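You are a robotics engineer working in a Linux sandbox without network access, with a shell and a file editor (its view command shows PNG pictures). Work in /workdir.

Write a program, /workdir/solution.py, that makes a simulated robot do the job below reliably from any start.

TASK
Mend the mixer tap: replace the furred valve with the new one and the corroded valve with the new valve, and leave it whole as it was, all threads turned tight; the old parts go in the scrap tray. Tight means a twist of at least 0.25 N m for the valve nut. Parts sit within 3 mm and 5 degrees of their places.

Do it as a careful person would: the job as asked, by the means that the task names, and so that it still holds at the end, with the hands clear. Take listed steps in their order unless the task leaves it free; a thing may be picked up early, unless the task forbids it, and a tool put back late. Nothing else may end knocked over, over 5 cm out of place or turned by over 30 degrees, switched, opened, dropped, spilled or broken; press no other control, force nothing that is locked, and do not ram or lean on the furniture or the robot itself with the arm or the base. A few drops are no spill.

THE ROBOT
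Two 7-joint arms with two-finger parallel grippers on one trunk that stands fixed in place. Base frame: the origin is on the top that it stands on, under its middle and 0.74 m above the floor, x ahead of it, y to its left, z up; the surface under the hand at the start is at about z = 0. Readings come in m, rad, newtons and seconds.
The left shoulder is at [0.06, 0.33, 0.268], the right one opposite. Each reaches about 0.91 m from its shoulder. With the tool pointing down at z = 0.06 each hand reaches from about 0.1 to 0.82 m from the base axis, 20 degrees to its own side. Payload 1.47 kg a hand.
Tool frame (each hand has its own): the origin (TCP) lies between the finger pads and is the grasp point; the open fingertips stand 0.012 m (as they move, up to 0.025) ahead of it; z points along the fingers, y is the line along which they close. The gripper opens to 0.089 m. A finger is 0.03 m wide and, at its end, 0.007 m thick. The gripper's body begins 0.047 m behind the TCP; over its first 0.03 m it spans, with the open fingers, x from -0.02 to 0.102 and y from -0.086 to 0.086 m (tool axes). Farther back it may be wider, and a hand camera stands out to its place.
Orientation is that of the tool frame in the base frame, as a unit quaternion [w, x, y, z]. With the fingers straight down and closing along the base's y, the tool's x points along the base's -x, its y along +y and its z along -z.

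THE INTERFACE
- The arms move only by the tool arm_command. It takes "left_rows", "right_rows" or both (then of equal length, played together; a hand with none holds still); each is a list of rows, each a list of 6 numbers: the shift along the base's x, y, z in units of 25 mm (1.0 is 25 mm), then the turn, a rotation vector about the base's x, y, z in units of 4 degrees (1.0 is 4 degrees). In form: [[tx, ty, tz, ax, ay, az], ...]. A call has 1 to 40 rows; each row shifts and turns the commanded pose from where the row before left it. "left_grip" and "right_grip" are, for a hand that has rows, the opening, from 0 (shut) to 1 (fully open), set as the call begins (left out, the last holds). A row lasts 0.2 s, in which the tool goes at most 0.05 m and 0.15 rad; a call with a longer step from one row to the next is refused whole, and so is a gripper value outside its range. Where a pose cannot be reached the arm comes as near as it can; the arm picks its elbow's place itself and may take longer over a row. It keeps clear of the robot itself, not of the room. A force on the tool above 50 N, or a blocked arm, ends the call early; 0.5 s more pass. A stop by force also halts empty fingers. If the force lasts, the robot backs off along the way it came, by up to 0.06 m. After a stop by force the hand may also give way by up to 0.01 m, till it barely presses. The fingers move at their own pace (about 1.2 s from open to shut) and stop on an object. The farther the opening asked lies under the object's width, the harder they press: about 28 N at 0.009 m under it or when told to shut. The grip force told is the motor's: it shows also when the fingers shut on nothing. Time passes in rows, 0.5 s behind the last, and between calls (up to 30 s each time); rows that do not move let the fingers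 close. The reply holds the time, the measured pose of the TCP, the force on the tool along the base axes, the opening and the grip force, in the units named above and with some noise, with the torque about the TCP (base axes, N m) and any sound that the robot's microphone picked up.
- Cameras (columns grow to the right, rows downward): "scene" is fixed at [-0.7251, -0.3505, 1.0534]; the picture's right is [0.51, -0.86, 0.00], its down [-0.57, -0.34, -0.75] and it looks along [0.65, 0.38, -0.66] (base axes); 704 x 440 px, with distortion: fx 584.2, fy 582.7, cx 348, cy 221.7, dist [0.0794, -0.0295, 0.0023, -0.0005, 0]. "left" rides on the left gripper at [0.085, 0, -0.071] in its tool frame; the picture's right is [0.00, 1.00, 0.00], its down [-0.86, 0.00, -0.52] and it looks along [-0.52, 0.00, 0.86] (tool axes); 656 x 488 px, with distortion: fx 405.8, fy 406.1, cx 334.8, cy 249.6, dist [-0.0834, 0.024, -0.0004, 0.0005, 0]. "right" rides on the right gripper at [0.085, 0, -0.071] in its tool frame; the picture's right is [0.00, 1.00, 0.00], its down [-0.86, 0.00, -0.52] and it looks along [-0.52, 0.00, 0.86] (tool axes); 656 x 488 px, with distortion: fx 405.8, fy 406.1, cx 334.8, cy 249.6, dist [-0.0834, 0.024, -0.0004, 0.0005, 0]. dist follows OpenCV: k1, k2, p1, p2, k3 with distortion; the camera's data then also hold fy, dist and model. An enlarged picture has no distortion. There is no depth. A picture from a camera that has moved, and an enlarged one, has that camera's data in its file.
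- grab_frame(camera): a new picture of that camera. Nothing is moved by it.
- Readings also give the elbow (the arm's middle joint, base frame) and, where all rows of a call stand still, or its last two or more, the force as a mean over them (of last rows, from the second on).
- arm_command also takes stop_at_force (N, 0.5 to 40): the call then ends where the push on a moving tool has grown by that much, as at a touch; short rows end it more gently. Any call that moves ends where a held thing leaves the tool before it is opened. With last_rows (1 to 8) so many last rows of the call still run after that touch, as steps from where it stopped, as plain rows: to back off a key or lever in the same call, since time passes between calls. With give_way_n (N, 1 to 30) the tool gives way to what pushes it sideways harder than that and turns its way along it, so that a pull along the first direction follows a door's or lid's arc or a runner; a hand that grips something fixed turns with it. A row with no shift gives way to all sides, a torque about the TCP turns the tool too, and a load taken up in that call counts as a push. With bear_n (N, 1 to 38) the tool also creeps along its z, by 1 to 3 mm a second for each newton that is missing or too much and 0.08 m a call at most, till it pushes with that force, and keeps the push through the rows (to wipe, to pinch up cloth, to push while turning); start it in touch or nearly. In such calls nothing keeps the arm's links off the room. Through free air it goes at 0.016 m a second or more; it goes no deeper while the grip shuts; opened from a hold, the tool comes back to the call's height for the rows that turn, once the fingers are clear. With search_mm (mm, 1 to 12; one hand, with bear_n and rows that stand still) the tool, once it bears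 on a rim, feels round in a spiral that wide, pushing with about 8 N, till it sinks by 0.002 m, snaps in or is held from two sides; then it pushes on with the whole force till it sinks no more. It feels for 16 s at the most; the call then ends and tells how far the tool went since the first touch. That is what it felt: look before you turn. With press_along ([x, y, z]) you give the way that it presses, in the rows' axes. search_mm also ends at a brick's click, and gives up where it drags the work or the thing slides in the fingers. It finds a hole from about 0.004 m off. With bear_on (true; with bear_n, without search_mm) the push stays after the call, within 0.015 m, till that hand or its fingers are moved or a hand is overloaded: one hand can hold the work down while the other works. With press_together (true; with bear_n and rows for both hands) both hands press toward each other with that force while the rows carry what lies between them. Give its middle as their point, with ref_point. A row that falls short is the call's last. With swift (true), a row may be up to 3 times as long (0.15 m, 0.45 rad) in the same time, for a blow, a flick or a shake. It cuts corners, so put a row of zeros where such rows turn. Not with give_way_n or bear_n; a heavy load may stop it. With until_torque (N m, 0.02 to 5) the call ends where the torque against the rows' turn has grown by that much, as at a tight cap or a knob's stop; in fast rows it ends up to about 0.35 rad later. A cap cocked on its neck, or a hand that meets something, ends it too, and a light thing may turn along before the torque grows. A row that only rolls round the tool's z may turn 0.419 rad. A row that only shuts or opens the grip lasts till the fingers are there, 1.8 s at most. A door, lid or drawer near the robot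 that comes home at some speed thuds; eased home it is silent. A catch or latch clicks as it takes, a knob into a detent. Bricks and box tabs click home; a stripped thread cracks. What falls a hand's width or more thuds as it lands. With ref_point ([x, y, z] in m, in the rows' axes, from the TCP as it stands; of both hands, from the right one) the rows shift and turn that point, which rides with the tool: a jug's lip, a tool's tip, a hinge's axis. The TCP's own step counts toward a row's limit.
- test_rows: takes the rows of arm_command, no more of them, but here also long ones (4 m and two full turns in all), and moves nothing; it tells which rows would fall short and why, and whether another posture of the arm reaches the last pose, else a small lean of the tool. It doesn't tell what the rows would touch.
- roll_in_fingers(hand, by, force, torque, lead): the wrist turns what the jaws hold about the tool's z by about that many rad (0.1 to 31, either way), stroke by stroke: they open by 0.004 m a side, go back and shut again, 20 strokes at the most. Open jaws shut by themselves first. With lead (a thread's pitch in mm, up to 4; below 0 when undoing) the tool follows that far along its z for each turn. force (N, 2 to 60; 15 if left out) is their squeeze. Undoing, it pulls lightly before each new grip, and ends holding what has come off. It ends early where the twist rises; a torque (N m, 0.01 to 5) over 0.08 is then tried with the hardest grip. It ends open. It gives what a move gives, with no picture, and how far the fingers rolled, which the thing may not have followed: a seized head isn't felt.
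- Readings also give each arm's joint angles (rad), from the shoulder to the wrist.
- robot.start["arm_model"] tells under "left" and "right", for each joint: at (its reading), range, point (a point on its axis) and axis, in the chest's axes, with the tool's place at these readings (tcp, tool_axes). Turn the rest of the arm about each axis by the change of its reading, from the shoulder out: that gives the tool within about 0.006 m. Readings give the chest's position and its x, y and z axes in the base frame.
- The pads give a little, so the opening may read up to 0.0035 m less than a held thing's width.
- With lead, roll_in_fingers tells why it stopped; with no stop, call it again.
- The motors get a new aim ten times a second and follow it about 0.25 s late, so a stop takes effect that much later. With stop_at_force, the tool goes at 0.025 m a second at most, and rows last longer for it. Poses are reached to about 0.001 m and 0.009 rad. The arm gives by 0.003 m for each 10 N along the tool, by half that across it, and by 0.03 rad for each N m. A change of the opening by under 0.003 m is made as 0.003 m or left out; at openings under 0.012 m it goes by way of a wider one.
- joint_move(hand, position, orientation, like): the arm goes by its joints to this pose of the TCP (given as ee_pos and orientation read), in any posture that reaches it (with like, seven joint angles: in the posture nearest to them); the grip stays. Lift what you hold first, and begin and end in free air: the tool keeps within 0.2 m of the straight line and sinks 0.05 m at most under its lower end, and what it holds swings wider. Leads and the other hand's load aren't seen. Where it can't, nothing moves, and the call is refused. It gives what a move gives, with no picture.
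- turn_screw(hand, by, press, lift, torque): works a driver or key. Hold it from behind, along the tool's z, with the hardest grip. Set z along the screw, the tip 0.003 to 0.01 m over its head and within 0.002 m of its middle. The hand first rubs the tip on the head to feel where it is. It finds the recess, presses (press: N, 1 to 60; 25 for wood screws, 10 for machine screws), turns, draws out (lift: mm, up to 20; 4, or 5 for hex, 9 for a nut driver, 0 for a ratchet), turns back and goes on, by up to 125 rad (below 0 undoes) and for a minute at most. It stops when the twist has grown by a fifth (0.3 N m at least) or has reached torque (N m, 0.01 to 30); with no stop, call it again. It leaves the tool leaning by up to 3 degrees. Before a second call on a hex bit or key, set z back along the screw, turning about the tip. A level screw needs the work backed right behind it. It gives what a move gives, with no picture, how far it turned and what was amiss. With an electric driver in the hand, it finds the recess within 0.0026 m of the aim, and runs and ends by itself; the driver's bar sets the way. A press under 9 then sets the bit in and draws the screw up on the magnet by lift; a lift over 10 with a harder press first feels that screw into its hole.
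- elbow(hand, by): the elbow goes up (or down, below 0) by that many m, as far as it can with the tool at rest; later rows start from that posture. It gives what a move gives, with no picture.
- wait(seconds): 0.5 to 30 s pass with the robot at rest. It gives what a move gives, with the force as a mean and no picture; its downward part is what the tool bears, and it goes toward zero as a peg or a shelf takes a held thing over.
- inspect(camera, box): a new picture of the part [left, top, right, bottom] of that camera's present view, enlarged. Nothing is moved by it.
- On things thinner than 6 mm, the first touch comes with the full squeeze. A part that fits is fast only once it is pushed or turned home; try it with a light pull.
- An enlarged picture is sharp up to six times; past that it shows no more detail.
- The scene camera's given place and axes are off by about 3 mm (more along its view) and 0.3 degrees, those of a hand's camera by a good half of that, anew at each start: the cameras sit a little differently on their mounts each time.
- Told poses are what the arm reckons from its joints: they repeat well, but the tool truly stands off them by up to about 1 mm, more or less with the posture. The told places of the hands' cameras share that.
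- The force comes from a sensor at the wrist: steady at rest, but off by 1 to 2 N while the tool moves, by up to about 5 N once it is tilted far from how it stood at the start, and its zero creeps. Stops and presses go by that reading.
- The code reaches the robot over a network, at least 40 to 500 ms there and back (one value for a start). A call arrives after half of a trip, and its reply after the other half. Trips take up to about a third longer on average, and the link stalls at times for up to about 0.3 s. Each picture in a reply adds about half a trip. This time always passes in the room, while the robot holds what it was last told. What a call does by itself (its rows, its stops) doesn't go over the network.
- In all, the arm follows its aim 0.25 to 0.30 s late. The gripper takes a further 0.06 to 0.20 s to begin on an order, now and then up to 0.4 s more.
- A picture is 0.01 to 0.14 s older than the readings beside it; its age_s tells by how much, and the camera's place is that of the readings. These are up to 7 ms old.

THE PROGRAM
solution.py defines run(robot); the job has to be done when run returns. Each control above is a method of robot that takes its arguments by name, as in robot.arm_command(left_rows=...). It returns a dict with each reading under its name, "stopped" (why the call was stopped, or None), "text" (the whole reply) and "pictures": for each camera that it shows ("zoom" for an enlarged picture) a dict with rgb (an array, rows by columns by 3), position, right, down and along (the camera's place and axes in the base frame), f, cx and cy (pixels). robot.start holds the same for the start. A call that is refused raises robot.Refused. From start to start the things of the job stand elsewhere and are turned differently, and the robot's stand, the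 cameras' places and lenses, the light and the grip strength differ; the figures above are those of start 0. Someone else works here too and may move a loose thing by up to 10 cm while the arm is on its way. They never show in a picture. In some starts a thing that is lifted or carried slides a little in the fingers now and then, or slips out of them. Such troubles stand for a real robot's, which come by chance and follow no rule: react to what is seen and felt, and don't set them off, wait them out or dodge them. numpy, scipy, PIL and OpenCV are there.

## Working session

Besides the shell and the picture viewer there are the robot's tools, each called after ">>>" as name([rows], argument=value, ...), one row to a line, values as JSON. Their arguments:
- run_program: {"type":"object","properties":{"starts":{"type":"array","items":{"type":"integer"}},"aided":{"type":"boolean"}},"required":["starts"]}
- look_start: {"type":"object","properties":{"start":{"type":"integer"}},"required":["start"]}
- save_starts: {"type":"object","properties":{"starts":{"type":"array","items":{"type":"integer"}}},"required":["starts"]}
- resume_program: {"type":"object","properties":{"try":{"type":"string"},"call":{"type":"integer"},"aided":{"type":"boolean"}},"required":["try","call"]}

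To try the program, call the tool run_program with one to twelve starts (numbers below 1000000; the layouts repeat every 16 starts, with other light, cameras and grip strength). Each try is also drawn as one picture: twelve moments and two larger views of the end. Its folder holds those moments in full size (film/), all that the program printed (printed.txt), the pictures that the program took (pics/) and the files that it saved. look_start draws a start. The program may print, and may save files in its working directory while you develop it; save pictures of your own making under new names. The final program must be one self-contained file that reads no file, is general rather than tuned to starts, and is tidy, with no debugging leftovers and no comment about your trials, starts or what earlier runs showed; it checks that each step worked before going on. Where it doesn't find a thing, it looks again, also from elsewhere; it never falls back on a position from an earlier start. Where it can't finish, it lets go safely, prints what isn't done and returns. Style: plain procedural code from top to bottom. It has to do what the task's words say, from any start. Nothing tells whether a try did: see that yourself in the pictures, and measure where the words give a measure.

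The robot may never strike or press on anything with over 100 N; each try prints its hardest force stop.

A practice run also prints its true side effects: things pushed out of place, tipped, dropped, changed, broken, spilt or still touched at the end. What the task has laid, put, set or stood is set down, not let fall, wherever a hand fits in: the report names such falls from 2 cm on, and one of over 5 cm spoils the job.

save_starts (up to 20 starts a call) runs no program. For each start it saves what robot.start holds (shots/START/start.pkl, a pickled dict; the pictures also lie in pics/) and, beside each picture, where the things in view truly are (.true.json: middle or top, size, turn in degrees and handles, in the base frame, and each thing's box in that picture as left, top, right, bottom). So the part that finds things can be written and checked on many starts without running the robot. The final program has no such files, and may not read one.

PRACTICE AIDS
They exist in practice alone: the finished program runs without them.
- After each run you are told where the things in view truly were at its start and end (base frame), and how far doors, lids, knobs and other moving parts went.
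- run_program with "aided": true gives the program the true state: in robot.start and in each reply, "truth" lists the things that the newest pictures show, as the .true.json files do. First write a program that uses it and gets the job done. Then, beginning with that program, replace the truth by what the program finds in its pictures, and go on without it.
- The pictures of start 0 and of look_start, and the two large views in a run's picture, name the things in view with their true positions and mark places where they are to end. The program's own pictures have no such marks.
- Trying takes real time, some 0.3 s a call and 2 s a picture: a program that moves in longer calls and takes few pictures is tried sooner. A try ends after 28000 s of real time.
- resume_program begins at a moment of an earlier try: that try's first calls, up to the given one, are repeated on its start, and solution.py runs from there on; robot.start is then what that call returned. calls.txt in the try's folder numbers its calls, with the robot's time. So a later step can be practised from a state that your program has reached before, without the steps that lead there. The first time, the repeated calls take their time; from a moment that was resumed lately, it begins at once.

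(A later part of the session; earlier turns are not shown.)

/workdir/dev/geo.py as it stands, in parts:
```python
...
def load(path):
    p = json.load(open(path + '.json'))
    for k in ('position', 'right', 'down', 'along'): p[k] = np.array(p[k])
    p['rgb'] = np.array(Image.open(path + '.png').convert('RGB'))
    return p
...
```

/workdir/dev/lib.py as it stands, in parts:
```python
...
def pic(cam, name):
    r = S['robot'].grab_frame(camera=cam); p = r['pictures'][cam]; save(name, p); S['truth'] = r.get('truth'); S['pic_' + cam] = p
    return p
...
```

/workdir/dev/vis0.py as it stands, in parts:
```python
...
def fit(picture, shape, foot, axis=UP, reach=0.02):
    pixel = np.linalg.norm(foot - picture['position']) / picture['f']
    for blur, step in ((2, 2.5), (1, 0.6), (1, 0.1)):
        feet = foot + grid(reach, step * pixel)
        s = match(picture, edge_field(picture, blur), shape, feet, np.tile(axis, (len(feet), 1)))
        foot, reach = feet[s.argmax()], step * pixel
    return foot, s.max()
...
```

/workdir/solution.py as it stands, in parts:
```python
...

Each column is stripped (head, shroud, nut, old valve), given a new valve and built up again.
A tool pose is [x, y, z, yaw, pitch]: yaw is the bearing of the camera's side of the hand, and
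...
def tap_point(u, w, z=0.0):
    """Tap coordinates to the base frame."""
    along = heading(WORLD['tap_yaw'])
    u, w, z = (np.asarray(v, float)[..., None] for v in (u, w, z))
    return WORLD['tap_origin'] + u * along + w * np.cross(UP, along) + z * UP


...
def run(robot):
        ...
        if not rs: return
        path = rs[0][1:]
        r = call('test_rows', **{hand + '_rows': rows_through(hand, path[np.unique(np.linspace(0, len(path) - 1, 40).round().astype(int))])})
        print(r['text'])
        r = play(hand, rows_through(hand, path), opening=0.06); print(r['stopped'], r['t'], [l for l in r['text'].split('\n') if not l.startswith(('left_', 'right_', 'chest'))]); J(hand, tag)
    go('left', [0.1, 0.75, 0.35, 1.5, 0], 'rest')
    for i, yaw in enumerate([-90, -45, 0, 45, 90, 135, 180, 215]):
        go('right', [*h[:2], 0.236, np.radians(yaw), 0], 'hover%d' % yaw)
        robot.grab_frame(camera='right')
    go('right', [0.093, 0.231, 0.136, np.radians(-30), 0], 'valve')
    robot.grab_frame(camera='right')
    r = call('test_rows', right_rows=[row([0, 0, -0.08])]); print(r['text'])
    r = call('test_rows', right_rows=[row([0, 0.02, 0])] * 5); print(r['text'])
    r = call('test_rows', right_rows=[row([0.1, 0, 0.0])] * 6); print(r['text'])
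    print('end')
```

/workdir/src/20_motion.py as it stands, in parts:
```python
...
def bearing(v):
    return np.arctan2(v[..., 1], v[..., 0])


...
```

View /workdir/dev/m.png

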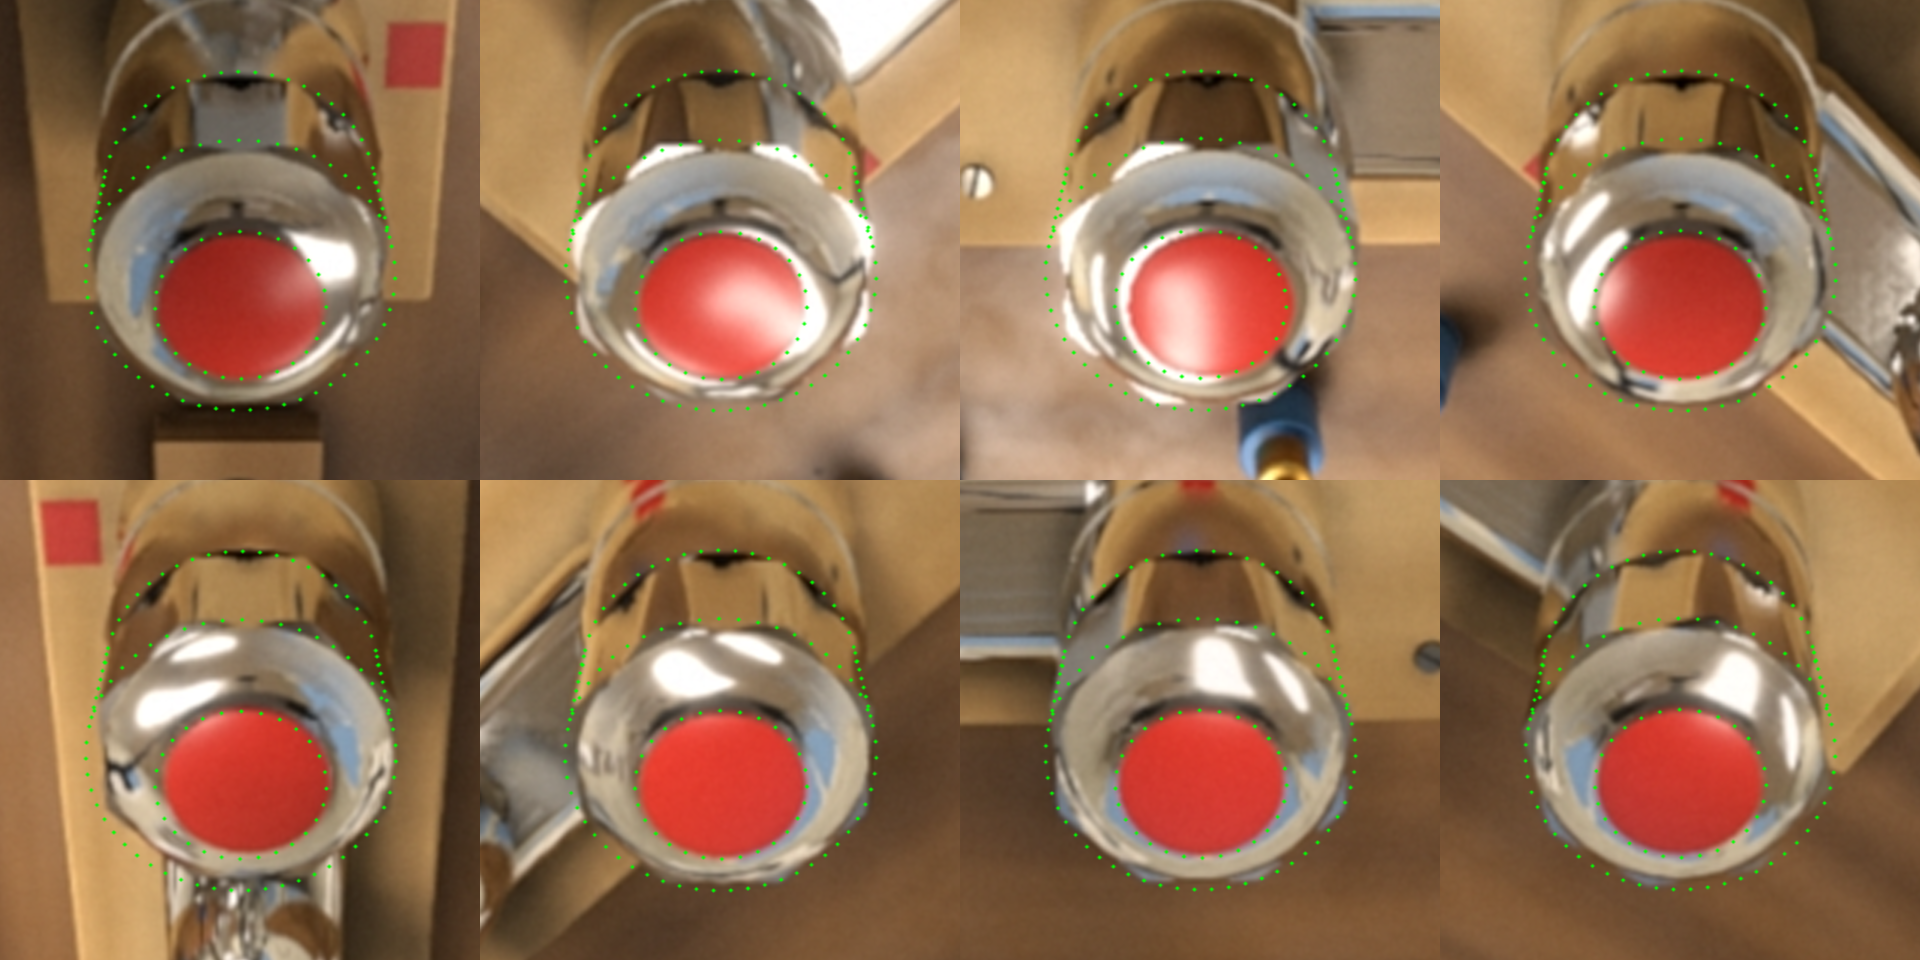

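```bash
cd /workdir; cat > dev/a1.py <<'E'
exec(open('/workdir/dev/vis0.py').read())
import glob, time
fs = sorted(f[:-4] for f in glob.glob('/workdir/runs/018_start9/pics/*right.png'))[1:9]
for mode in ('rgb','diff','ratio'):
  for r in (0.0107, 0.011,0.0113):
    M=[];Y=[];SS=[]
    for f in fs:
        p = load(f); c=p['rgb'].astype('f4')
        if mode=='diff': p['rgb']=np.dstack([c[...,0]-c[...,1]]*3)
        if mode=='ratio': p['rgb']=np.dstack([300*(c[...,0]-c[...,1])/(c[...,0]+c[...,1]+10)]*3)
        foot, s = fit(p, [(r,0,0)], np.array([0.255, 0.14, 0.166]), reach=0.006)
        yaw = bearing(-p['along']); M.append(foot[0]+1j*foot[1]); Y.append(yaw); SS.append(s)
    A=np.c_[np.ones(8), np.exp(1j*np.array(Y))]; x=np.linalg.lstsq(A,np.array(M),rcond=None)[0]
    print(mode, r, np.mean(SS).round(2), (x*1000).round(2), ((M-A@x)*1000).round(2))
E
python3 dev/a1.py; cat runs/018_start9/pics/013_right.json
```

```text
rgb 0.0107 1.02 [254.98+139.64j   1.89  -0.75j] [ 0.18+0.15j  0.14-0.29j -0.18+0.26j -0.05-0.18j  0.09+0.03j  0.05+0.j
 -0.07+0.02j -0.15+0.01j]
rgb 0.011 1.17 [254.96+139.72j   1.86  -0.74j] [ 0.02+0.16j  0.13+0.01j -0.01+0.01j -0.05-0.16j  0.15+0.1j  -0.08-0.1j
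 -0.09-0.02j -0.08-0.j  ]
rgb 0.0113 1.16 [254.92+139.79j   1.86  -0.69j] [ 0.01+0.09j  0.01+0.06j  0.03-0.28j -0.21+0.29j  0.24+0.03j  0.  -0.13j
 -0.05+0.01j -0.03-0.07j]
diff 0.0107 1.25 [254.91+139.74j   1.91  -0.69j] [ 0.15+0.07j  0.07-0.1j  -0.21+0.09j -0.07-0.1j   0.22+0.15j  0.01-0.04j
 -0.07-0.03j -0.09-0.03j]
diff 0.011 1.43 [254.92+139.73j   1.9   -0.72j] [ 0.16+0.11j  0.13+0.01j -0.12-0.07j -0.09-0.09j  0.18+0.09j -0.03-0.07j
 -0.13+0.04j -0.1 -0.01j]
diff 0.0113 1.45 [254.91+139.73j   1.87  -0.71j] [ 0.2 +0.15j  0.07+0.05j -0.09-0.13j -0.1 -0.05j  0.19+0.08j  0.01-0.05j
 -0.15+0.j   -0.12-0.06j]
ratio 0.0107 1.17 [255.02+139.68j   1.96  -0.71j] [ 0.14+0.06j  0.17-0.19j -0.3 +0.14j -0.  -0.1j   0.15+0.11j -0.  -0.07j
 -0.05-0.03j -0.11+0.08j]
ratio 0.011 1.38 [254.91+139.74j   2.02  -0.71j] [ 0.2 +0.06j  0.04+0.07j -0.12-0.09j -0.08+0.j    0.2 +0.08j  0.04-0.08j
 -0.08-0.01j -0.2 -0.03j]
ratio 0.0113 1.43 [254.85+139.8j    2.    -0.68j] [ 0.23+0.14j  0.01+0.1j  -0.17-0.22j -0.12-0.02j  0.27+0.24j  0.02-0.07j
 -0.12-0.04j -0.13-0.12j]
{"position": [0.3158, 0.0793, 0.3058], "right": [-0.7081, -0.7061, -0.0007], "down": [-0.6051, 0.6064, 0.5159], "along": [-0.3638, 0.3657, -0.8567], "f": 405.8, "cx": 334.8, "cy": 249.6, "fy": 406.1, "dist": [-0.0834, 0.024, -0.0004, 0.0005, 0], "model": "radial", "age_s": 0.023}
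```

```bash
cd /workdir/src; cat > 10_head.py <<'E'
"""Replace both valves of a mixer tap with a two-armed robot.

Each column is stripped (head, shroud, nut, old valve), given a new valve and built up again.
A tool pose is [x, y, z, yaw, pitch]: yaw is the bearing of the camera's side of the hand, and
pitch leans the fingers from straight down toward that side. The tap's own axes are u, from the
hot column to the cold one, and w, along the spout.
"""
import cv2
import numpy as np
from scipy import ndimage
from scipy.spatial.transform import Rotation

UP = np.array([0.0, 0.0, 1.0])
STILL = [0.0] * 6

# The robot.
HANDS = ('left', 'right')
OTHER = {'left': 'right', 'right': 'left'}
SHOULDER = {'left': np.array([0.06, 0.33, 0.268]), 'right': np.array([0.06, -0.33, 0.268])}
UPPER_ARM, FOREARM, FOREARM_SKEW = 0.2977, 0.3512, 0.2225
WRIST_OFFSET, WRIST_TO_TCP = 0.076, 0.2468
FULL_OPENING = 0.089
MAX_TWIST = np.radians(160)
PITCHES = np.radians([0, 15, -15, 28, -28, 40])
CAMERA = np.array([0.085, 0.0, -0.071])
CAMERA_LEAN = np.radians(31)
HOVER = 0.075

# The tap, and the bench round it.
COLUMN_PITCH = 0.18
CAP_RADIUS, CAP_HEIGHT = 0.0112, 0.166
THREAD_PITCH = 0.0015
TIGHT = 0.35
SPOUT = np.array([[0.0, 0.09], [0.0, 0.14], [0.02, 0.152], [0.145, 0.177], [0.168, 0.15]])
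BENCH_U, BENCH_W = (-0.68, 0.68), (-0.3, 0.5)
WALL_U, WALL_W = 0.78, 0.54
TRAY_SIZE = np.array([0.13, 0.1, 0.028])
TRAY_FLOOR = 0.004

# The parts. shape: cylinders (radius, from, to) along the axis; width: what the jaws hold;
# pad: how far over the foot the fingers end; seat, entry: the foot's height on the column
# when the part is home, and when it first meets the column.
KINDS = {
    'head': dict(shape=[(0.0213, 0, 0.026), (CAP_RADIUS, 0.0325, 0.0325)],
                 width=0.0426, pad=0.004, seat=0.1335, entry=0.154),
    'shroud': dict(shape=[(0.0235, 0, 0.018), (0.0215, 0.0305, 0.0305), (0.0048, 0.0305, 0.0305)],
                   width=0.047, pad=0.004, seat=0.102, entry=0.127),
    'nut': dict(shape=[(0.019, 0, 0.0155), (0.0085, 0.0155, 0.0155)],
                width=0.0385, pad=0.004, seat=0.1037, entry=0.118),
    'valve': dict(shape=[(0.012, 0, 0.026), (0.008, 0.026, 0.042), (0.004, 0.042, 0.066)],
                  width=0.016, pad=0.029, seat=0.088, entry=0.114),
}

# The map of what else stands on the bench.
MAP_CORNER, MAP_CELL, MAP_SHAPE = np.array([-0.4, -1.0, 0.0]), 0.01, (160, 200, 45)
TALLEST = 0.28

# What the program knows: the robot, its last readings, the tap's axes, the parts and the room.
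WORLD = {}


class Trouble(Exception):
    """A step cannot be finished."""


class Lost(Trouble):
    """A part is not where it should be."""
E
cat > 20_motion.py <<'E'


# ---------------------------------------------------------------- geometry

def unit(v):
    return v / np.maximum(np.linalg.norm(v, axis=-1, keepdims=True), 1e-9)


def wrap(angle):
    return (angle + np.pi) % (2 * np.pi) - np.pi


def bearing(v):
    return np.arctan2(v[..., 1], v[..., 0])


def heading(angle):
    return np.stack([np.cos(angle), np.sin(angle), np.zeros_like(angle)], -1)


def apart(a, b):
    """The level distance between points."""
    return np.linalg.norm(a[..., :2] - b[..., :2], axis=-1)


def grid(reach, step):
    """Level offsets that fill a square."""
    steps = np.arange(-round(reach / step), round(reach / step) + 1) * step
    return np.stack(np.meshgrid(steps, steps, [0]), -1).reshape(-1, 3)


def tool_axes(poses):
    """Rotation matrices whose columns are the tool's x, y and z."""
    side, pitch = heading(poses[..., 3]), poses[..., 4:5]
    x = np.cos(pitch) * side + np.sin(pitch) * UP
    z = np.sin(pitch) * side - np.cos(pitch) * UP
    return np.stack([x, np.cross(z, x), z], -1)


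def shifted(poses, shift):
    return np.concatenate([poses[..., :3] + shift, poses[..., 3:]], -1)


def backed(poses, distance):
    return shifted(poses, -distance * tool_axes(poses)[..., 2])


def tap_point(u, w, z=0.0):
    """Tap coordinates to the base frame."""
    along = heading(WORLD['tap_yaw'])
    u, w, z = (np.asarray(v, float)[..., None] for v in (u, w, z))
    return WORLD['tap_origin'] + u * along + w * np.cross(UP, along) + z * UP


def tap_coordinates(points):
    along = heading(WORLD['tap_yaw'])[:2]
    d = points[..., :2] - WORLD['tap_origin'][:2]
    return d @ along, d @ [-along[1], along[0]]


def on_bench(points, margin=0.0):
    u, w = tap_coordinates(points)
    return ((u > BENCH_U[0] + margin) & (u < BENCH_U[1] - margin)
            & (w > BENCH_W[0] + margin) & (w < BENCH_W[1] - margin))


def length(kind):
    return KINDS[kind]['shape'][-1][2]


def girth(kind):
    return KINDS[kind]['shape'][0][0]


# ---------------------------------------------------------------- reach and clearance

def posture(hand, poses):
    """Elbow, wrist and forearm direction with the elbow upright, and the reach that is left over."""
    along = tool_axes(poses)[..., 2]
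    flange = poses[:, :3] - WRIST_TO_TCP * along - SHOULDER[hand]
    pivot = unit(np.cross(UP, flange))
    for _ in range(8):
        wrist = flange - WRIST_OFFSET * unit(np.cross(along, pivot))
        radial = heading(bearing(wrist))
        side = np.cross(UP, radial)
        span = np.linalg.norm(wrist, axis=1)
        rise = np.arctan2(wrist[:, 2], (wrist * radial).sum(1))
        rise += np.arccos(np.clip((UPPER_ARM ** 2 + span ** 2 - FOREARM ** 2) / (2 * UPPER_ARM * span), -1, 1))
        elbow = UPPER_ARM * (np.cos(rise)[:, None] * radial + np.sin(rise)[:, None] * UP)
        slope = np.arctan2((wrist - elbow)[:, 2], ((wrist - elbow) * radial).sum(1)) - FOREARM_SKEW
        fore = np.cos(slope)[:, None] * radial + np.sin(slope)[:, None] * UP
        bend = np.cross(fore, along) + 1e-3 * side
        pivot = unit(pivot + unit(bend * np.sign((bend * side).sum(1, keepdims=True))))
    slack = np.minimum.reduce([span - 0.143, 0.647 - span, (wrist * heading(bearing(flange))).sum(1) - 0.05,
                               0.1 * (pivot * side).sum(1) - 0.02])
    return elbow + SHOULDER[hand], wrist + SHOULDER[hand], fore, slack


def hand_balls(opening):
    """Balls (x, y, z, radius) in tool axes that cover the gripper and its camera."""
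    tip, y = np.interp(opening, [0.04, 0.07, FULL_OPENING], [0.025, 0.019, 0.012]), opening / 2
    half = np.array([(-0.01, y + 0.003, tip - 0.005, 0.005), (0.01, y + 0.003, tip - 0.005, 0.005),
                     (-0.008, y + 0.005, tip - 0.018, 0.007), (0.008, y + 0.005, tip - 0.018, 0.007),
                     (0, y + 0.008, tip - 0.037, 0.015), (0, y + 0.022, tip - 0.062, 0.019),
                     (0, 0.028, -0.09, 0.033), (0.091, 0.008, -0.081, 0.026)])
    body = [(0.06, 0, -0.125, 0.022), (0, 0, -0.135, 0.048), (0, 0, -0.19, 0.046), (0, 0, -0.245, 0.05)]
    return np.vstack([half, half * [1, -1, 1, 1], body])


def robot_balls(hand, poses, opening, extra=()):
    """Centres and radii of balls that cover the hand and the arm at each pose, the shoulder last."""
    local = np.vstack([np.reshape(extra, (-1, 4)), hand_balls(opening)])
    elbow, wrist, fore, slack = posture(hand, poses)
    side = 0.04 * np.cross(UP, heading(bearing(wrist - SHOULDER[hand])))
    upper = elbow - SHOULDER[hand]
    arm = [wrist, wrist - 0.09 * fore, wrist - 0.18 * fore, wrist - 0.27 * fore, elbow + side, elbow - side,
           elbow - 0.3 * upper, elbow - 0.6 * upper, elbow - upper + side, elbow - upper - side]
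    centres = poses[:, None, :3] + local[:, :3] @ tool_axes(poses).transpose(0, 2, 1)
    return np.concatenate([centres, np.stack(arm, 1)], 1), np.r_[local[:, 3], [0.055] * len(arm)], slack


def ball_gap(points, centres, radii):
    square = (points ** 2).sum(-1)[..., None] - 2 * points @ centres.T + (centres ** 2).sum(1)
    return (np.sqrt(np.maximum(square, 0)) - radii).min(-1)


def prism_gap(points, prisms):
    """Distance to standing prisms (x, y, yaw, half length, half width, corner radius, height)."""
    x, y, yaw, half_length, half_width, radius, height = np.array(prisms, float).T
    dx, dy = points[..., 0, None] - x, points[..., 1, None] - y
    a = np.maximum(np.abs(dx * np.cos(yaw) + dy * np.sin(yaw)) - half_length, 0)
    b = np.maximum(np.abs(dy * np.cos(yaw) - dx * np.sin(yaw)) - half_width, 0)
    aside, above = np.hypot(a, b) - radius, points[..., 2, None] - height
    return (np.hypot(np.maximum(aside, 0), np.maximum(above, 0)) + np.minimum(np.maximum(aside, above), 0)).min(-1)


def known_prisms(spare=None):
    """The robot's feet, the tap, the tray and the loose parts, but for what stands at `spare`."""
    prisms = [(0, 0, 0, 0, 0, 0.05, 0.06), (-0.02, 0, 0, 0.1, 0.035, 0, 0.1)]
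    for x, y, _ in SHOULDER.values():
        prisms += [(x, y, 0, 0, 0, 0.055, 0.32), (x, y, 0, 0, 0, 0.064, 0.015), (x - 0.07, y, 0, 0.03, 0.025, 0, 0.05)]
    posts = [(part['foot'] + part['axis'] * length(part['kind']) / 2, part) for part in WORLD['parts']
             if part['place'] in ('bench', 'tray')]
    posts = [(middle, girth(part['kind']) + np.hypot(*part['axis'][:2]) * length(part['kind']) / 3, 2 * middle[2])
             for middle, part in posts]
    if 'tap_origin' in WORLD:
        tap = (*WORLD['tap_origin'][:2], WORLD['tap_yaw'])
        prisms += [(*tap, 0.15, 0.045, 0, 0.066), (*tap, 0.18, 0.045, 0, 0.015), (*tap, 0.09, 0, 0.022, 0.092)]
        posts += [(tap_point(u, 0), 0.024, CAP_HEIGHT) for u in (-COLUMN_PITCH / 2, COLUMN_PITCH / 2)]
    if 'tray' in WORLD:
        middle, yaw = WORLD['tray']
        for turn, (out, half) in zip(np.arange(4) * np.pi / 2, [TRAY_SIZE[:2] / 2, TRAY_SIZE[1::-1] / 2] * 2):
            prisms.append((*(middle + out * heading(yaw + turn))[:2], yaw + turn, 0, half, 0.002, TRAY_SIZE[2]))
    return prisms + [(*middle[:2], 0, 0, 0, radius, top) for middle, radius, top in posts
                     if spare is None or apart(middle, spare) > 0.015]


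def room_gap(points, spare=None):
    """Distance to the walls, the trunk and all that stands on the bench."""
    trunk = np.vstack([np.linspace([0, 0, 0.09], [-0.155, 0, 0.7], 20), [-0.1, 0, 0.8]])
    gaps = [prism_gap(points, known_prisms(spare)), ball_gap(points, trunk, np.r_[[0.025] * 20, 0.11])]
    if 'tap_origin' in WORLD:
        spout = np.concatenate([np.linspace(a, b, 8) for a, b in zip(SPOUT, SPOUT[1:])])
        u, w = tap_coordinates(points)
        gaps += [ball_gap(points, tap_point(0, spout[:, 0], spout[:, 1]), 0.013), WALL_U - u, WALL_W - w]
    if 'clutter' in WORLD:
        cells = np.moveaxis((points - MAP_CORNER) / MAP_CELL, -1, 0)
        gaps.append(ndimage.map_coordinates(WORLD['clutter'], cells, order=1, mode='nearest'))
    else:
        gaps.append(points[..., 2] - TALLEST)
    return np.minimum.reduce(gaps)


def clearances(hand, poses, opening, extra=(), spare=None, mind_other=False):
    """For each pose, the room round each ball of the robot and the reach that is left."""
    centres, radii, slack = robot_balls(hand, poses, opening, extra)
    centres, radii = centres[:, :-3], radii[:-3]
    gaps = room_gap(centres, spare) - radii
    gaps = np.minimum(gaps, np.where(radii > 0.018, centres[..., 2] - radii + 0.005, 1))
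    if mind_other:
        others, their_radii, _ = robot_balls(OTHER[hand], here(OTHER[hand])[None], 0.07)
        gaps = np.minimum(gaps, ball_gap(centres, others[0], their_radii) - radii)
    return np.column_stack([gaps, slack])


def cramp(gaps, least=0.003):
    """How cramped each pose is: 0 in the open, 1 for each ball that touches, inf where it won't do."""
    return np.where(gaps.min(-1) < least, np.inf, (np.maximum(1 - gaps / 0.04, 0) ** 2).sum(-1))


def twist(hand, poses):
    return wrap(poses[..., 3] - bearing(poses[..., :3] - SHOULDER[hand]))


# ---------------------------------------------------------------- moving

def call(name, **arguments):
    reply = getattr(WORLD['robot'], name)(**arguments)
    WORLD['now'].update({key: value for key, value in reply.items() if key.startswith(HANDS)})
    return reply


def reading(hand, name):
    return np.array(WORLD['now'][hand + '_' + name])


def orientation(hand):
    return Rotation.from_quat(np.roll(reading(hand, 'orientation'), -1))


def here(hand):
    _, y, z = orientation(hand).as_matrix().T
    side = np.cross(UP, y)
    return np.r_[reading(hand, 'ee_pos'), bearing(side), np.arctan2(z @ side, -z[2])]


def row(shift, turn=(0, 0, 0)):
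    return (np.asarray(shift) / 0.025).tolist() + (np.degrees(turn) / 4).tolist()


def rows_through(hand, poses):
    """The rows that lead from the measured pose through these poses."""
    places = np.vstack([reading(hand, 'ee_pos'), poses[:, :3]])
    turns = Rotation.concatenate([orientation(hand), Rotation.from_matrix(tool_axes(poses))])
    return [row(s, t) for s, t in zip(np.diff(places, axis=0), (turns[1:] * turns[:-1].inv()).as_rotvec())]


def play(hand, rows, opening=None, **options):
    """Run rows until they are through or a call is stopped. Raises Lost when a held part is gone."""
    if opening is not None:
        options[hand + '_grip'] = min(1.0, opening / FULL_OPENING)
    for first in range(0, len(rows), 40):
        reply = call('arm_command', **{hand + '_rows': rows[first:first + 40]}, **options)
        part = WORLD['held'].get(hand)
        if part and ('left the tool' in reply['text'] or reading(hand, 'opening') < 0.4 * KINDS[part['kind']]['width']):
            del WORLD['held'][hand]
            part.update(place='lost', foot=here(hand)[:3] * [1, 1, 0])
            raise Lost('the %s slipped out of the fingers' % part['name'])
        if reply['stopped']:
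            break
    return reply


def set_jaws(hand, opening):
    play(hand, [STILL], opening)
    return float(reading(hand, 'opening'))


def straight(hand, goal, step=0.03, **options):
    start = here(hand)
    change = np.r_[goal[:3] - start[:3], wrap(goal[3] - start[3]), goal[4] - start[4]]
    count = int(max(np.linalg.norm(change[:3]) / step, np.linalg.norm(change[3:]) / 0.12)) + 1
    return play(hand, rows_through(hand, start + np.linspace(0, change, count + 1)[1:]), **options)


def settle(hand, goal):
    """Take out what is left of the level error."""
    for _ in range(4):
        if apart(here(hand), goal) < 0.0004:
            break
        straight(hand, goal)


def to_polar(hand, pose):
    d = pose[:3] - SHOULDER[hand]
    return np.array([bearing(d), np.hypot(d[0], d[1]), pose[2], twist(hand, pose), pose[4]])


def from_polar(hand, polar):
    places = SHOULDER[hand] * [1, 1, 0] + polar[:, 1:2] * heading(polar[:, 0]) + polar[:, 2:3] * UP
    return np.column_stack([places, polar[:, 0] + polar[:, 3], polar[:, 4]])


def polar_path(hand, corners):
    """Poses, one a row, along corners (bearing, radius, height, twist, pitch) about the arm's foot."""
    chain = [corners[:1]]
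    for a, b in zip(corners, corners[1:]):
        d = b - a
        count = max(np.linalg.norm([d[0] * max(a[1], b[1]), d[1], d[2]]) / 0.035,
                    np.hypot(d[0] + d[3], d[4]) / 0.125, abs(d[3]) / 0.2)
        if count > 1e-6:
            chain.append(np.linspace(a, b, int(count) + 2)[1:])
    return from_polar(hand, np.vstack(chain))


def load_balls(hand):
    """Balls in tool axes that cover what the hand holds."""
    part = WORLD['held'].get(hand)
    if not part:
        return ()
    radius = girth(part['kind'])
    return [(*(part['grasp'] + z * part['lean']), radius) for z in (radius / 2, length(part['kind']) - radius / 2)]


def routes(hand, goal, opening, mind_other):
    """Ways to the goal that keep clear (up, round the arm's foot, down), the best first."""
    a, b = to_polar(hand, here(hand)), to_polar(hand, goal)
    wrist_joint = reading(hand, 'joint angles')[6] * (1 if hand == 'left' else -1)
    a[3] = wrist_joint + wrap(a[3] - wrist_joint)
    lowest = max(a[2], b[2], 0.16 if apart(here(hand), goal) > 0.03 else 0)
    found = []
    for height in np.unique(np.maximum([0, 0.22, 0.28, 0.35, 0.42], lowest)):
        for near, far in ((0, 1), (0.3, 0.62), (0.42, 0.5), (0.27, 0.33)):
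            corners = np.array([a, a, a, b, b, b])
            corners[1:5, 2] = height
            corners[2:4, 1] = np.clip(corners[2:4, 1], near, far)
            for i in (1, 4):
                while corners[i, 1] > far and posture(hand, from_polar(hand, corners[i:i + 1]))[3][0] < 0.005:
                    corners[i, 1] -= 0.01
            path = polar_path(hand, corners)
            gaps = clearances(hand, path, opening, load_balls(hand), mind_other=mind_other)
            cost = len(path) + 5 * cramp(gaps, min(0.008, gaps[0].min() - 0.003, gaps[-1].min() - 0.003)).sum()
            if cost < np.inf:
                found.append((cost, len(found), path))
    return [path for _, _, path in sorted(found)]


def in_reach(hand, poses):
    """Ask the robot whether it can follow these poses."""
    some = np.unique(np.linspace(0, len(poses) - 1, 40).round().astype(int))
    return 'fall short' not in call('test_rows', **{hand + '_rows': rows_through(hand, poses[some])})['text']


def raise_elbow(hand):
    """Bring back an elbow that has drifted to one side."""
    upright = posture(hand, here(hand)[None])[0][0]
    if np.linalg.norm(reading(hand, 'elbow') - upright) > 0.09 and reading(hand, 'elbow')[2] < upright[2] - 0.008:
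        call('elbow', hand=hand, by=float(upright[2] - reading(hand, 'elbow')[2] - 0.002))


def make_room(hand, path):
    """Send the other arm to a place of rest where it is out of this path's way."""
    idle = OTHER[hand]
    busy, busy_radii, _ = robot_balls(hand, path[::-3], 0.07)
    outward = 1 if idle == 'left' else -1
    rests = from_polar(idle, np.array([(outward * angle, radius, 0.38, 0, 0) for radius in (0.34, 0.47, 0.58)
                                       for angle in np.radians(np.arange(-45, 121, 15))]))
    rests[:, 3] += np.clip(twist(idle, here(idle)), -2, 2)
    rests = np.vstack([here(idle), rests])
    centres, radii, _ = robot_balls(idle, rests, 0.07)
    gaps = ball_gap(centres, busy.reshape(-1, 3), np.tile(busy_radii, len(busy))) - radii
    cost = (np.maximum(1 - gaps / 0.12, 0) ** 2).sum(1)
    cost[1:] += 0.15 + 0.1 * apart(rests[1:], rests[0]) + cramp(clearances(idle, rests[1:], 0.07) / 2, 0.01)
    for index in np.argsort(cost)[:6]:
        if index == 0:
            return
        for way in routes(idle, rests[index], float(reading(idle, 'opening')), True)[:2]:
            if in_reach(idle, way):
                play(idle, rows_through(idle, way[1:]))
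                raise_elbow(idle)
                return


def travel(hand, goal, opening=None, then=()):
    """Go to a pose by a clear way. False, with this arm unmoved, where it or the poses `then` are out of reach."""
    width = max(opening or 0, float(reading(hand, 'opening')))
    for path in routes(hand, goal, width, False)[:4]:
        whole = np.vstack([path, np.reshape(then, (-1, 5))])
        make_room(hand, whole)
        if in_reach(hand, whole):
            reply = play(hand, rows_through(hand, path)[1:] + [STILL], opening)
            if reply['stopped']:
                raise Trouble('the %s arm was stopped on its way: %s' % (hand, reply['stopped']))
            raise_elbow(hand)
            return np.linalg.norm(here(hand)[:3] - goal[:3]) < 0.01
    return False
E
cat > 30_vision.py <<'E'


# ---------------------------------------------------------------- pictures

def snap(hand):
    """A picture from this hand, with the camera's place corrected."""
    picture = call('grab_frame', camera=hand)['pictures'][hand]
    return prepared(picture, orientation(hand).apply(WORLD['camera_error'].get(hand, np.zeros(3))))


def prepared(picture, error=0.0):
    picture = dict(picture, **{key: np.array(picture[key], float) for key in ('position', 'right', 'down', 'along')})
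    picture['position'] -= error
    picture['rgb'] = picture['rgb'].astype(np.float32)
    return picture


def project(picture, points):
    d = points - picture['position']
    depth = np.maximum(d @ picture['along'], 1e-3)
    x, y = d @ picture['right'] / depth, d @ picture['down'] / depth
    k1, k2, p1, p2, k3 = picture.get('dist', [0] * 5)
    r = np.minimum(x * x + y * y, 2)
    gain = 1 + r * (k1 + r * (k2 + r * k3))
    x, y = x * gain + 2 * p1 * x * y + p2 * (r + 2 * x * x), y * gain + p1 * (r + 2 * y * y) + 2 * p2 * x * y
    return np.stack([picture['cx'] + picture['f'] * x, picture['cy'] + picture.get('fy', picture['f']) * y], -1)


def on_plane(picture, pixels, height):
    """Where the rays through these pixels meet a level plane."""
    lens = np.array([[picture['f'], 0, picture['cx']], [0, picture.get('fy', picture['f']), picture['cy']], [0, 0, 1]])
    flat = cv2.undistortPoints(np.float64(pixels).reshape(-1, 1, 2), lens, np.float64(picture.get('dist', [0] * 5)))
    rays = picture['along'] + flat[:, 0] @ [picture['right'], picture['down']]
    return picture['position'] + rays * (height - picture['position'][2]) / np.minimum(rays[:, 2:], -0.05)


def sample(image, pixels):
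    """The image's values at a table of pixels; 0 outside it."""
    return cv2.remap(np.float32(image), np.float32(np.clip(pixels, -9, 9999)), None, cv2.INTER_LINEAR)


def colour_mask(picture, colour):
    r, g, b = np.moveaxis(cv2.GaussianBlur(picture['rgb'], (0, 0), 1) + 4, -1, 0)
    if colour == 'red':
        return (r - g) - np.abs(g - b) > 0.33 * r + 4
    if colour == 'blue':
        return (b - r > 0.3 * b + 4) & (b > 0.95 * g)
    return (r > 1.33 * g) & (r < 2.0 * g) & (g > 1.15 * b)


def patches(picture, mask, height):
    """Middle and area of each patch of the mask, taken to lie level at this height."""
    _, _, stats, middles = cv2.connectedComponentsWithStats(mask.astype(np.uint8))
    points = on_plane(picture, np.nan_to_num(middles), height)
    depth = (points - picture['position']) @ picture['along']
    areas = stats[:, 4] * depth ** 3 / (picture['f'] ** 2 * (picture['position'][2] - height))
    return [(point, area) for point, area, count in zip(points[1:], areas[1:], stats[1:, 4]) if count >= 12]


def in_sight(picture, point):
    """Whether nothing known stands between the camera and this point."""
    return room_gap(np.linspace(picture['position'], point, 60)[:-1], spare=point).min() > 0.001


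# ---------------------------------------------------------------- fitting a part's outline

def edge_field(image, blur):
    """Edge strength by direction (the structure tensor), evened out by the contrast nearby."""
    smooth = cv2.GaussianBlur(image, (0, 0), blur)
    gx, gy = (np.atleast_3d(cv2.Sobel(smooth, -1, *order)) / 8 for order in ((1, 0), (0, 1)))
    field = np.dstack([(gx * gx).mean(2), (gx * gy).mean(2), (gy * gy).mean(2)])
    return field / (cv2.GaussianBlur(field[..., 0] + field[..., 2], (0, 0), 3 * blur) + (1.7 / blur) ** 2)[..., None]


def outline(shape, feet, axes, eye):
    """Points and tangents on the rims and sides of a stack of cylinders, and which of them the eye sees."""
    sight = eye - feet
    height = (sight * axes).sum(1, keepdims=True)
    front = unit(sight - height * axes + 1e-7)
    distance = (sight * front).sum(1, keepdims=True)
    spots = []
    for radius, low, high in shape:
        for z in sorted({low, high}):
            spots += [(radius, a, z, 0) for a in np.linspace(0, 2 * np.pi, max(12, int(radius * 2500)), endpoint=False)]
        spots += [(radius, a, z, 1) for a in (-np.pi / 2, np.pi / 2) for z in np.arange(low + 0.002, high, 0.003)]
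    radius, angle, z, side = np.array(spots).T
    angle = angle - side * np.sign(angle) * np.arcsin(np.minimum(radius / distance, 1))
    x, y = radius * np.cos(angle), radius * np.sin(angle)
    dx, dy, dz = distance - x, -y, height - z + 1e-9
    nearest = -(x * dx + y * dy) / (dx * dx + dy * dy)
    seen = np.ones(x.shape, bool)
    for solid, low, high in shape:
        if high > low:
            a, b = (low + 2e-4 - z) / dz, (high - 2e-4 - z) / dz
            first, last = np.maximum(np.minimum(a, b), 0), np.maximum(a, b)
            t = np.clip(nearest, first, last)
            seen &= (last <= first) | (np.hypot(x + t * dx, y + t * dy) > solid - 2e-4)
    frame = np.stack([front, np.cross(axes, front), axes], 1)
    points = feet[:, None] + np.stack([x, y, z + 0 * x], -1) @ frame
    tangents = np.stack([-y / radius * (1 - side), x / radius * (1 - side), side + 0 * x], -1) @ frame
    return points, tangents, seen


def match(picture, field, shape, feet, axes):
    """How well the outline lies on edges of its own direction, for each foot and axis."""
    scores = []
    for first in range(0, len(feet), 2000):
        some = slice(first, first + 2000)
        points, tangents, seen = outline(shape, feet[some], np.broadcast_to(axes, feet.shape)[some], picture['position'])
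        pixels = project(picture, points)
        tx, ty = np.moveaxis(unit(project(picture, points + 1e-4 * tangents) - pixels), -1, 0)
        xx, xy, yy = np.moveaxis(sample(field, pixels), -1, 0)
        across = np.sqrt(np.maximum(ty * ty * xx - 2 * tx * ty * xy + tx * tx * yy, 0))
        along = np.sqrt(np.maximum(tx * tx * xx + 2 * tx * ty * xy + ty * ty * yy, 0))
        scores.append(((across - along) * seen).sum(1) / seen.sum(1))
    return np.concatenate(scores)


def appearance(picture, part):
    """The image and the shape that show a standing part best: of a head, only its coloured cap."""
    r, g, b = np.moveaxis(picture['rgb'], -1, 0)
    if part['kind'] == 'head':
        return r - g if part['colour'] == 'red' else b - r, KINDS['head']['shape'][-1:]
    return picture['rgb'], KINDS[part['kind']]['shape']


def fit_standing(picture, part, foot, reach):
    """The best place for a standing part within reach of this foot, and its score."""
    image, shape = appearance(picture, part)
    pixel = np.linalg.norm(foot - picture['position']) / picture['f']
    for blur, step in ((2, 2.5), (1, 0.6), (1, 0.1)):
        feet = foot + grid(reach, step * pixel)
        scores = match(picture, edge_field(image, blur), shape, feet, UP)
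        foot, reach = feet[scores.argmax()], step * pixel
    return foot, scores.max()


# ---------------------------------------------------------------- looking round

def view(point, distance, avoid=()):
    """A picture of a point from above, by the hand that gets there best, from none of the places `avoid`."""
    options = []
    for hand in HANDS:
        yaws, leans = (a.ravel() for a in np.meshgrid(np.arange(12) * np.pi / 6, np.radians([0, 15, 30, 45])))
        eyes = point + distance * (np.sin(leans)[:, None] * heading(yaws) + np.cos(leans)[:, None] * UP)
        poses = np.column_stack([eyes, yaws, CAMERA_LEAN - leans])
        poses = shifted(poses, -tool_axes(poses) @ CAMERA)
        sight = room_gap(np.linspace(eyes, point + 0.07 * UP, 12), spare=point).min(0) if 'clutter' in WORLD else 1
        cost = (cramp(clearances(hand, poses, FULL_OPENING), 0.012) + 2 * leans + apart(poses, here(hand))
                + 0.1 * np.abs(twist(hand, poses) - twist(hand, here(hand))) + 3 * (sight < 0.01)
                + np.where(np.abs(twist(hand, poses)) < MAX_TWIST - 0.3, 0, np.inf)
                + sum(5 * (np.linalg.norm(eyes - eye, axis=1) < 0.4 * distance) for eye in avoid))
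        options += [(c, hand, pose) for c, pose in zip(cost, poses) if c < np.inf]
    for _, hand, pose in sorted(options, key=lambda option: option[0])[:6]:
        if travel(hand, pose, FULL_OPENING):
            return snap(hand)
    return None


def cap_pair(pictures):
    """The red and the blue cap that stand a tap's width apart, or None."""
    disc = np.pi * CAP_RADIUS ** 2
    red, blue = ([point for picture in pictures for point, area in patches(picture, colour_mask(picture, colour), CAP_HEIGHT)
                  if 0.45 < area / disc < 1.5] for colour in ('red', 'blue'))
    pairs = [(abs(apart(a, b) - COLUMN_PITCH), a, b) for a in red for b in blue]
    error, hot, cold = min(pairs, key=lambda pair: pair[0], default=(1, None, None))
    return (hot, cold) if error < 0.01 else None


def set_tap(hot, cold):
    WORLD['tap_origin'] = (hot + cold) / 2 * [1, 1, 0]
    WORLD['tap_yaw'] = bearing(cold - hot)


def find_tap():
    """Turn the hands where they stand, then look from other places, until both caps have been seen."""
    pictures = [prepared(WORLD['robot'].start['pictures'][hand]) for hand in HANDS]
    turns = [(hand, angle) for angle in (0, 1.6, -1.6) for hand in HANDS[::-1]]
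    places = [np.array([x, y, 0.0]) for x in (0.25, 0.55) for y in (0, 0.35, -0.35)]
    while not cap_pair(pictures):
        if turns:
            hand, angle = turns.pop(0)
            pose = here(hand)
            pose[2:] = max(pose[2], 0.4), pose[3] - twist(hand, pose) + angle, 0
            pictures += [snap(hand)] if travel(hand, pose) else []
        elif places:
            pictures += filter(None, [view(places.pop(0), 0.55)])
        else:
            raise Trouble('the tap was not found')
    set_tap(*cap_pair(pictures))
    return pictures


def map_points():
    return MAP_CORNER + MAP_CELL * np.stack(np.meshgrid(*map(np.arange, MAP_SHAPE[:2]), [0], indexing='ij'), -1)[:, :, 0]


def update_map(pictures):
    """Whatever the camera sees bare wood through is empty; what is left and is large stands in the way."""
    ground = map_points()
    heights = WORLD.setdefault('heights', np.full(MAP_SHAPE[:2], TALLEST))
    for picture in pictures:
        wood = ndimage.binary_opening(colour_mask(picture, 'wood'), iterations=4)
        for z in np.arange(0, TALLEST, 0.02):
            heights[(sample(wood, project(picture, ground + z * UP)) > 0.9) & (heights > z)] = z
    unknown = on_bench(ground) & (prism_gap(ground, known_prisms()) > 0.06)
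    large = ndimage.grey_opening(ndimage.grey_closing(heights, 3) * unknown, 7)
    solid = np.arange(MAP_SHAPE[2]) * MAP_CELL < ndimage.grey_dilation(large, 3)[..., None]
    WORLD['clutter'] = ndimage.distance_transform_edt(~solid) * MAP_CELL


def spot_tray(picture):
    """Middle and yaw of the red tray where the picture shows all of it, else None."""
    mask = ndimage.binary_opening(colour_mask(picture, 'red'), iterations=1)
    contours, _ = cv2.findContours(mask.astype(np.uint8), cv2.RETR_EXTERNAL, cv2.CHAIN_APPROX_NONE)
    for contour in sorted(contours, key=len, reverse=True)[:4]:
        rim = on_plane(picture, contour[:, 0], TRAY_SIZE[2] * 0.8)
        middle, size, angle = cv2.minAreaRect(np.float32(rim[:, :2]))
        middle = np.r_[middle, 0.0]
        if np.abs(np.sort(size)[::-1] - TRAY_SIZE[:2] - 0.003).max() < 0.014 and on_bench(middle):
            return middle, np.radians(angle + (90 if size[1] > size[0] else 0))
    return None


def new_part(kind, name, foot, place, colour=None):
    part = dict(kind=kind, name=name, foot=foot, axis=UP, place=place, colour=colour, yaw=None)
    WORLD['parts'].append(part)
    return part


def spot_new_valves(picture):
    """Feet of the blue valves that stand on the bench in this picture."""
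    feet = []
    for point, area in patches(picture, colour_mask(picture, 'blue'), 0.018):
        if 1.2e-4 < area < 1.6e-3 and on_bench(point) and in_sight(picture, point + 0.01 * UP):
            foot, score = fit_standing(picture, dict(kind='valve'), point * [1, 1, 0], 0.012)
            if score > 0.35:
                feet.append(foot)
    return feet


def spare_valves():
    return [part for part in WORLD['parts'] if part['name'] == 'new valve' and part['place'] != 'tap']


def survey(pictures, valves_wanted):
    """Look over the bench for the tray, the new valves and what stands in the way."""
    near = [(-0.28, -0.1), (0.28, -0.08), (0.0, -0.14), (-0.22, 0.2), (0.15, 0.14)]
    far = [(-0.5, 0.05), (0.5, 0.05), (-0.15, 0.38), (-0.15, -0.2), (0.15, -0.2), (-0.45, 0.3), (-0.5, -0.2), (0.5, -0.2)]
    for places in [near] + [[place] for place in far]:
        pictures += filter(None, [view(tap_point(u, w), 0.48) for u, w in places])
        for picture in pictures:
            tray = spot_tray(picture)
            if tray:
                WORLD['tray'] = tray
        update_map(pictures)
        for picture in pictures[::-1]:
            for foot in spot_new_valves(picture):
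                if all(apart(foot, part['foot']) > 0.022 for part in spare_valves()):
                    new_part('valve', 'new valve', foot, 'bench')
        pictures = []
        if 'tray' in WORLD and len(spare_valves()) >= valves_wanted:
            return
E
cat > /workdir/dev/t2.py <<'E'
import pickle, time
def run(robot):
    np.set_printoptions(suppress=True, linewidth=200, precision=3)
    WORLD.update(robot=robot, now=dict(robot.start), parts=[], held={}, camera_error={})
    global call
    base = call
    def call(name, **a):
        r = base(name, **a)
        if name == 'test_rows' and 'short' in r['text']: print('  test', r['text'][:200])
        if name in ('elbow',): print('  elbow', a, reading(a['hand'], 'joint angles'))
        if name == 'arm_command':
            h = 'left' if 'left_rows' in a else 'right'
            print('  mv', h, len(a[h + '_rows']), here(h), reading(h, 'joint angles')[[0, 1, 2, 6]], reading(h, 'elbow'), r['stopped'] or '', 'SHORT' if 'out of reach' in r['text'] else '')
        if name == 'grab_frame': print('  pic', a['camera'])
        return r
    pictures = find_tap()
    print('tap', WORLD['tap_origin'], np.degrees(WORLD['tap_yaw']), len(pictures))
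    survey(pictures, 2)
    print('tray', WORLD.get('tray'), [p['foot'] for p in WORLD['parts']], time.process_time())
    pickle.dump({k: v for k, v in WORLD.items() if k in ('heights', 'tap_origin', 'tap_yaw', 'tray', 'parts')}, open('world.pkl', 'wb'))
E
cd /workdir; cat src/[123]*.py dev/t2.py > solution.py; cat > dev/a2.py <<'E'
import sys; sys.path.insert(0,'/workdir'); sys.path.insert(0,'/workdir/dev')
from solution import *
import geo
np.set_printoptions(suppress=True, linewidth=200, precision=3)
for s in range(16):
    st = geo.start(s); pics=[prepared(st['pictures'][h]) for h in HANDS]
    print(s, cap_pair(pics), st['left_elbow'], st['right_elbow'], cap_pair([prepared(st['pictures']['scene'])]))
E
python3 dev/a2.py
```

```text
0 None [0.0058, 0.221, 0.5401] [0.0961, -0.277, 0.5592] (array([0.151, 0.189, 0.166]), array([0.151, 0.009, 0.166]))
1 None [0.0589, 0.3061, 0.565] [0.0551, -0.3289, 0.5662] (array([ 0.208, -0.105,  0.166]), array([ 0.207, -0.281,  0.166]))
2 (array([ 0.411, -0.094,  0.166]), array([ 0.591, -0.094,  0.166])) [0.054, 0.3421, 0.5649] [0.0329, -0.4651, 0.5318] (array([ 0.411, -0.094,  0.166]), array([ 0.591, -0.095,  0.166]))
3 (array([0.253, 0.038, 0.166]), array([ 0.255, -0.141,  0.166])) [0.0349, 0.3661, 0.5628] [0.0392, -0.453, 0.538] (array([0.259, 0.035, 0.166]), array([ 0.259, -0.144,  0.166]))
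4 None [0.047, 0.4951, 0.515] [0.06, -0.3301, 0.5661] (array([0.256, 0.142, 0.166]), array([ 0.256, -0.037,  0.166]))
5 (array([ 0.41 , -0.097,  0.166]), array([ 0.589, -0.097,  0.166])) [0.0701, 0.31, 0.565] [0.037, -0.5341, 0.4829] (array([ 0.416, -0.105,  0.166]), array([ 0.596, -0.104,  0.166]))
6 (array([ 0.408, -0.097,  0.166]), array([ 0.587, -0.097,  0.166])) [0.0519, 0.3459, 0.5651] [0.01, -0.479, 0.5208] (array([ 0.407, -0.089,  0.166]), array([ 0.588, -0.089,  0.166]))
7 None [0.094, 0.2801, 0.5601] [0.0409, -0.2609, 0.557] (array([ 0.201, -0.013,  0.166]), array([ 0.199, -0.191,  0.166]))
8 (array([ 0.255, -0.008,  0.166]), array([ 0.254, -0.189,  0.166])) [0.0629, 0.3239, 0.5661] [0.0159, -0.4701, 0.527] (array([ 0.257, -0.014,  0.166]), array([ 0.257, -0.194,  0.166]))
9 None [0.0161, 0.493, 0.513] [0.0969, -0.3059, 0.5622] (array([0.254, 0.141, 0.166]), array([ 0.253, -0.038,  0.166]))
10 (array([0.253, 0.34 , 0.166]), array([0.255, 0.159, 0.166])) [-0.0239, 0.1961, 0.5201] [0.078, -0.302, 0.5641] None
11 None [0.1321, 0.279, 0.5521] [0.0331, -0.529, 0.4879] (array([ 0.257, -0.011,  0.166]), array([ 0.258, -0.191,  0.166]))
12 None [0.0501, 0.3961, 0.558] [0.0441, -0.442, 0.5429] (array([0.261, 0.089, 0.166]), array([ 0.261, -0.091,  0.166]))
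13 None [0.023, 0.389, 0.5571] [0.0312, -0.4289, 0.547] (array([0.255, 0.048, 0.166]), array([ 0.256, -0.133,  0.166]))
14 None [0.0769, 0.301, 0.564] [0.089, -0.301, 0.563] (array([0.254, 0.185, 0.166]), array([0.254, 0.004, 0.166]))
15 None [0.0491, 0.429, 0.548] [0.0379, -0.4, 0.5571] (array([0.258, 0.037, 0.166]), array([ 0.259, -0.143,  0.166]))
```

```bash
cd /workdir; ls src; python3 - <<'E'
s=open('/workdir/src/30_vision.py').read()
a=s.index('def find_tap():'); b=s.index('def map_points():')
s=s[:a]+'''def tap_pictures():
    """Pictures to seek the tap in: those of the start, then with the hands turned, then from other places."""
    start = WORLD['robot'].start['pictures']
    yield from (prepared(start[camera]) for camera in HANDS + ('scene',))
    for angle in (0, 1.6, -1.6):
        for hand in HANDS:
            pose = here(hand)
            pose[2:] = max(pose[2], 0.4), pose[3] - twist(hand, pose) + angle, 0
            if travel(hand, pose):
                yield snap(hand)
    yield from filter(None, (view(np.array([x, y, 0.0]), 0.55) for x in (0.25, 0.55) for y in (0, 0.35, -0.35)))


def find_tap():
    """Find both caps, and see them again from above. Returns that picture."""
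    for picture in tap_pictures():
        caps = cap_pair(picture)
        if caps:
            set_tap(*caps)
            above = view(tap_point(0, -0.06), 0.5)
            caps = above and cap_pair(above)
            if caps:
                set_tap(*caps)
                return above
    raise Trouble('the tap was not found')


'''+s[b:]
s=s.replace('''def cap_pair(pictures):''','def cap_pair(picture):').replace("[point for picture in pictures for point, area in patches(","[point for point, area in patches(")
s=s.replace("near = [(-0.28, -0.1), (0.28, -0.08), (0.0, -0.14), (-0.22, 0.2), (0.15, 0.14)]","near = [(-0.3, -0.1), (-0.2, 0.2), (0.15, 0.14), (0.3, -0.08)]")
open('/workdir/src/30_vision.py','w').write(s)
s=open('/workdir/dev/t2.py').read().replace("pictures = find_tap()","pictures = [find_tap()]")
open('/workdir/dev/t2.py','w').write(s)
E
cat src/[123]*.py dev/t2.py > solution.py; python3 -c "import solution"
```

```text
10_head.py
20_motion.py
30_vision.py
```

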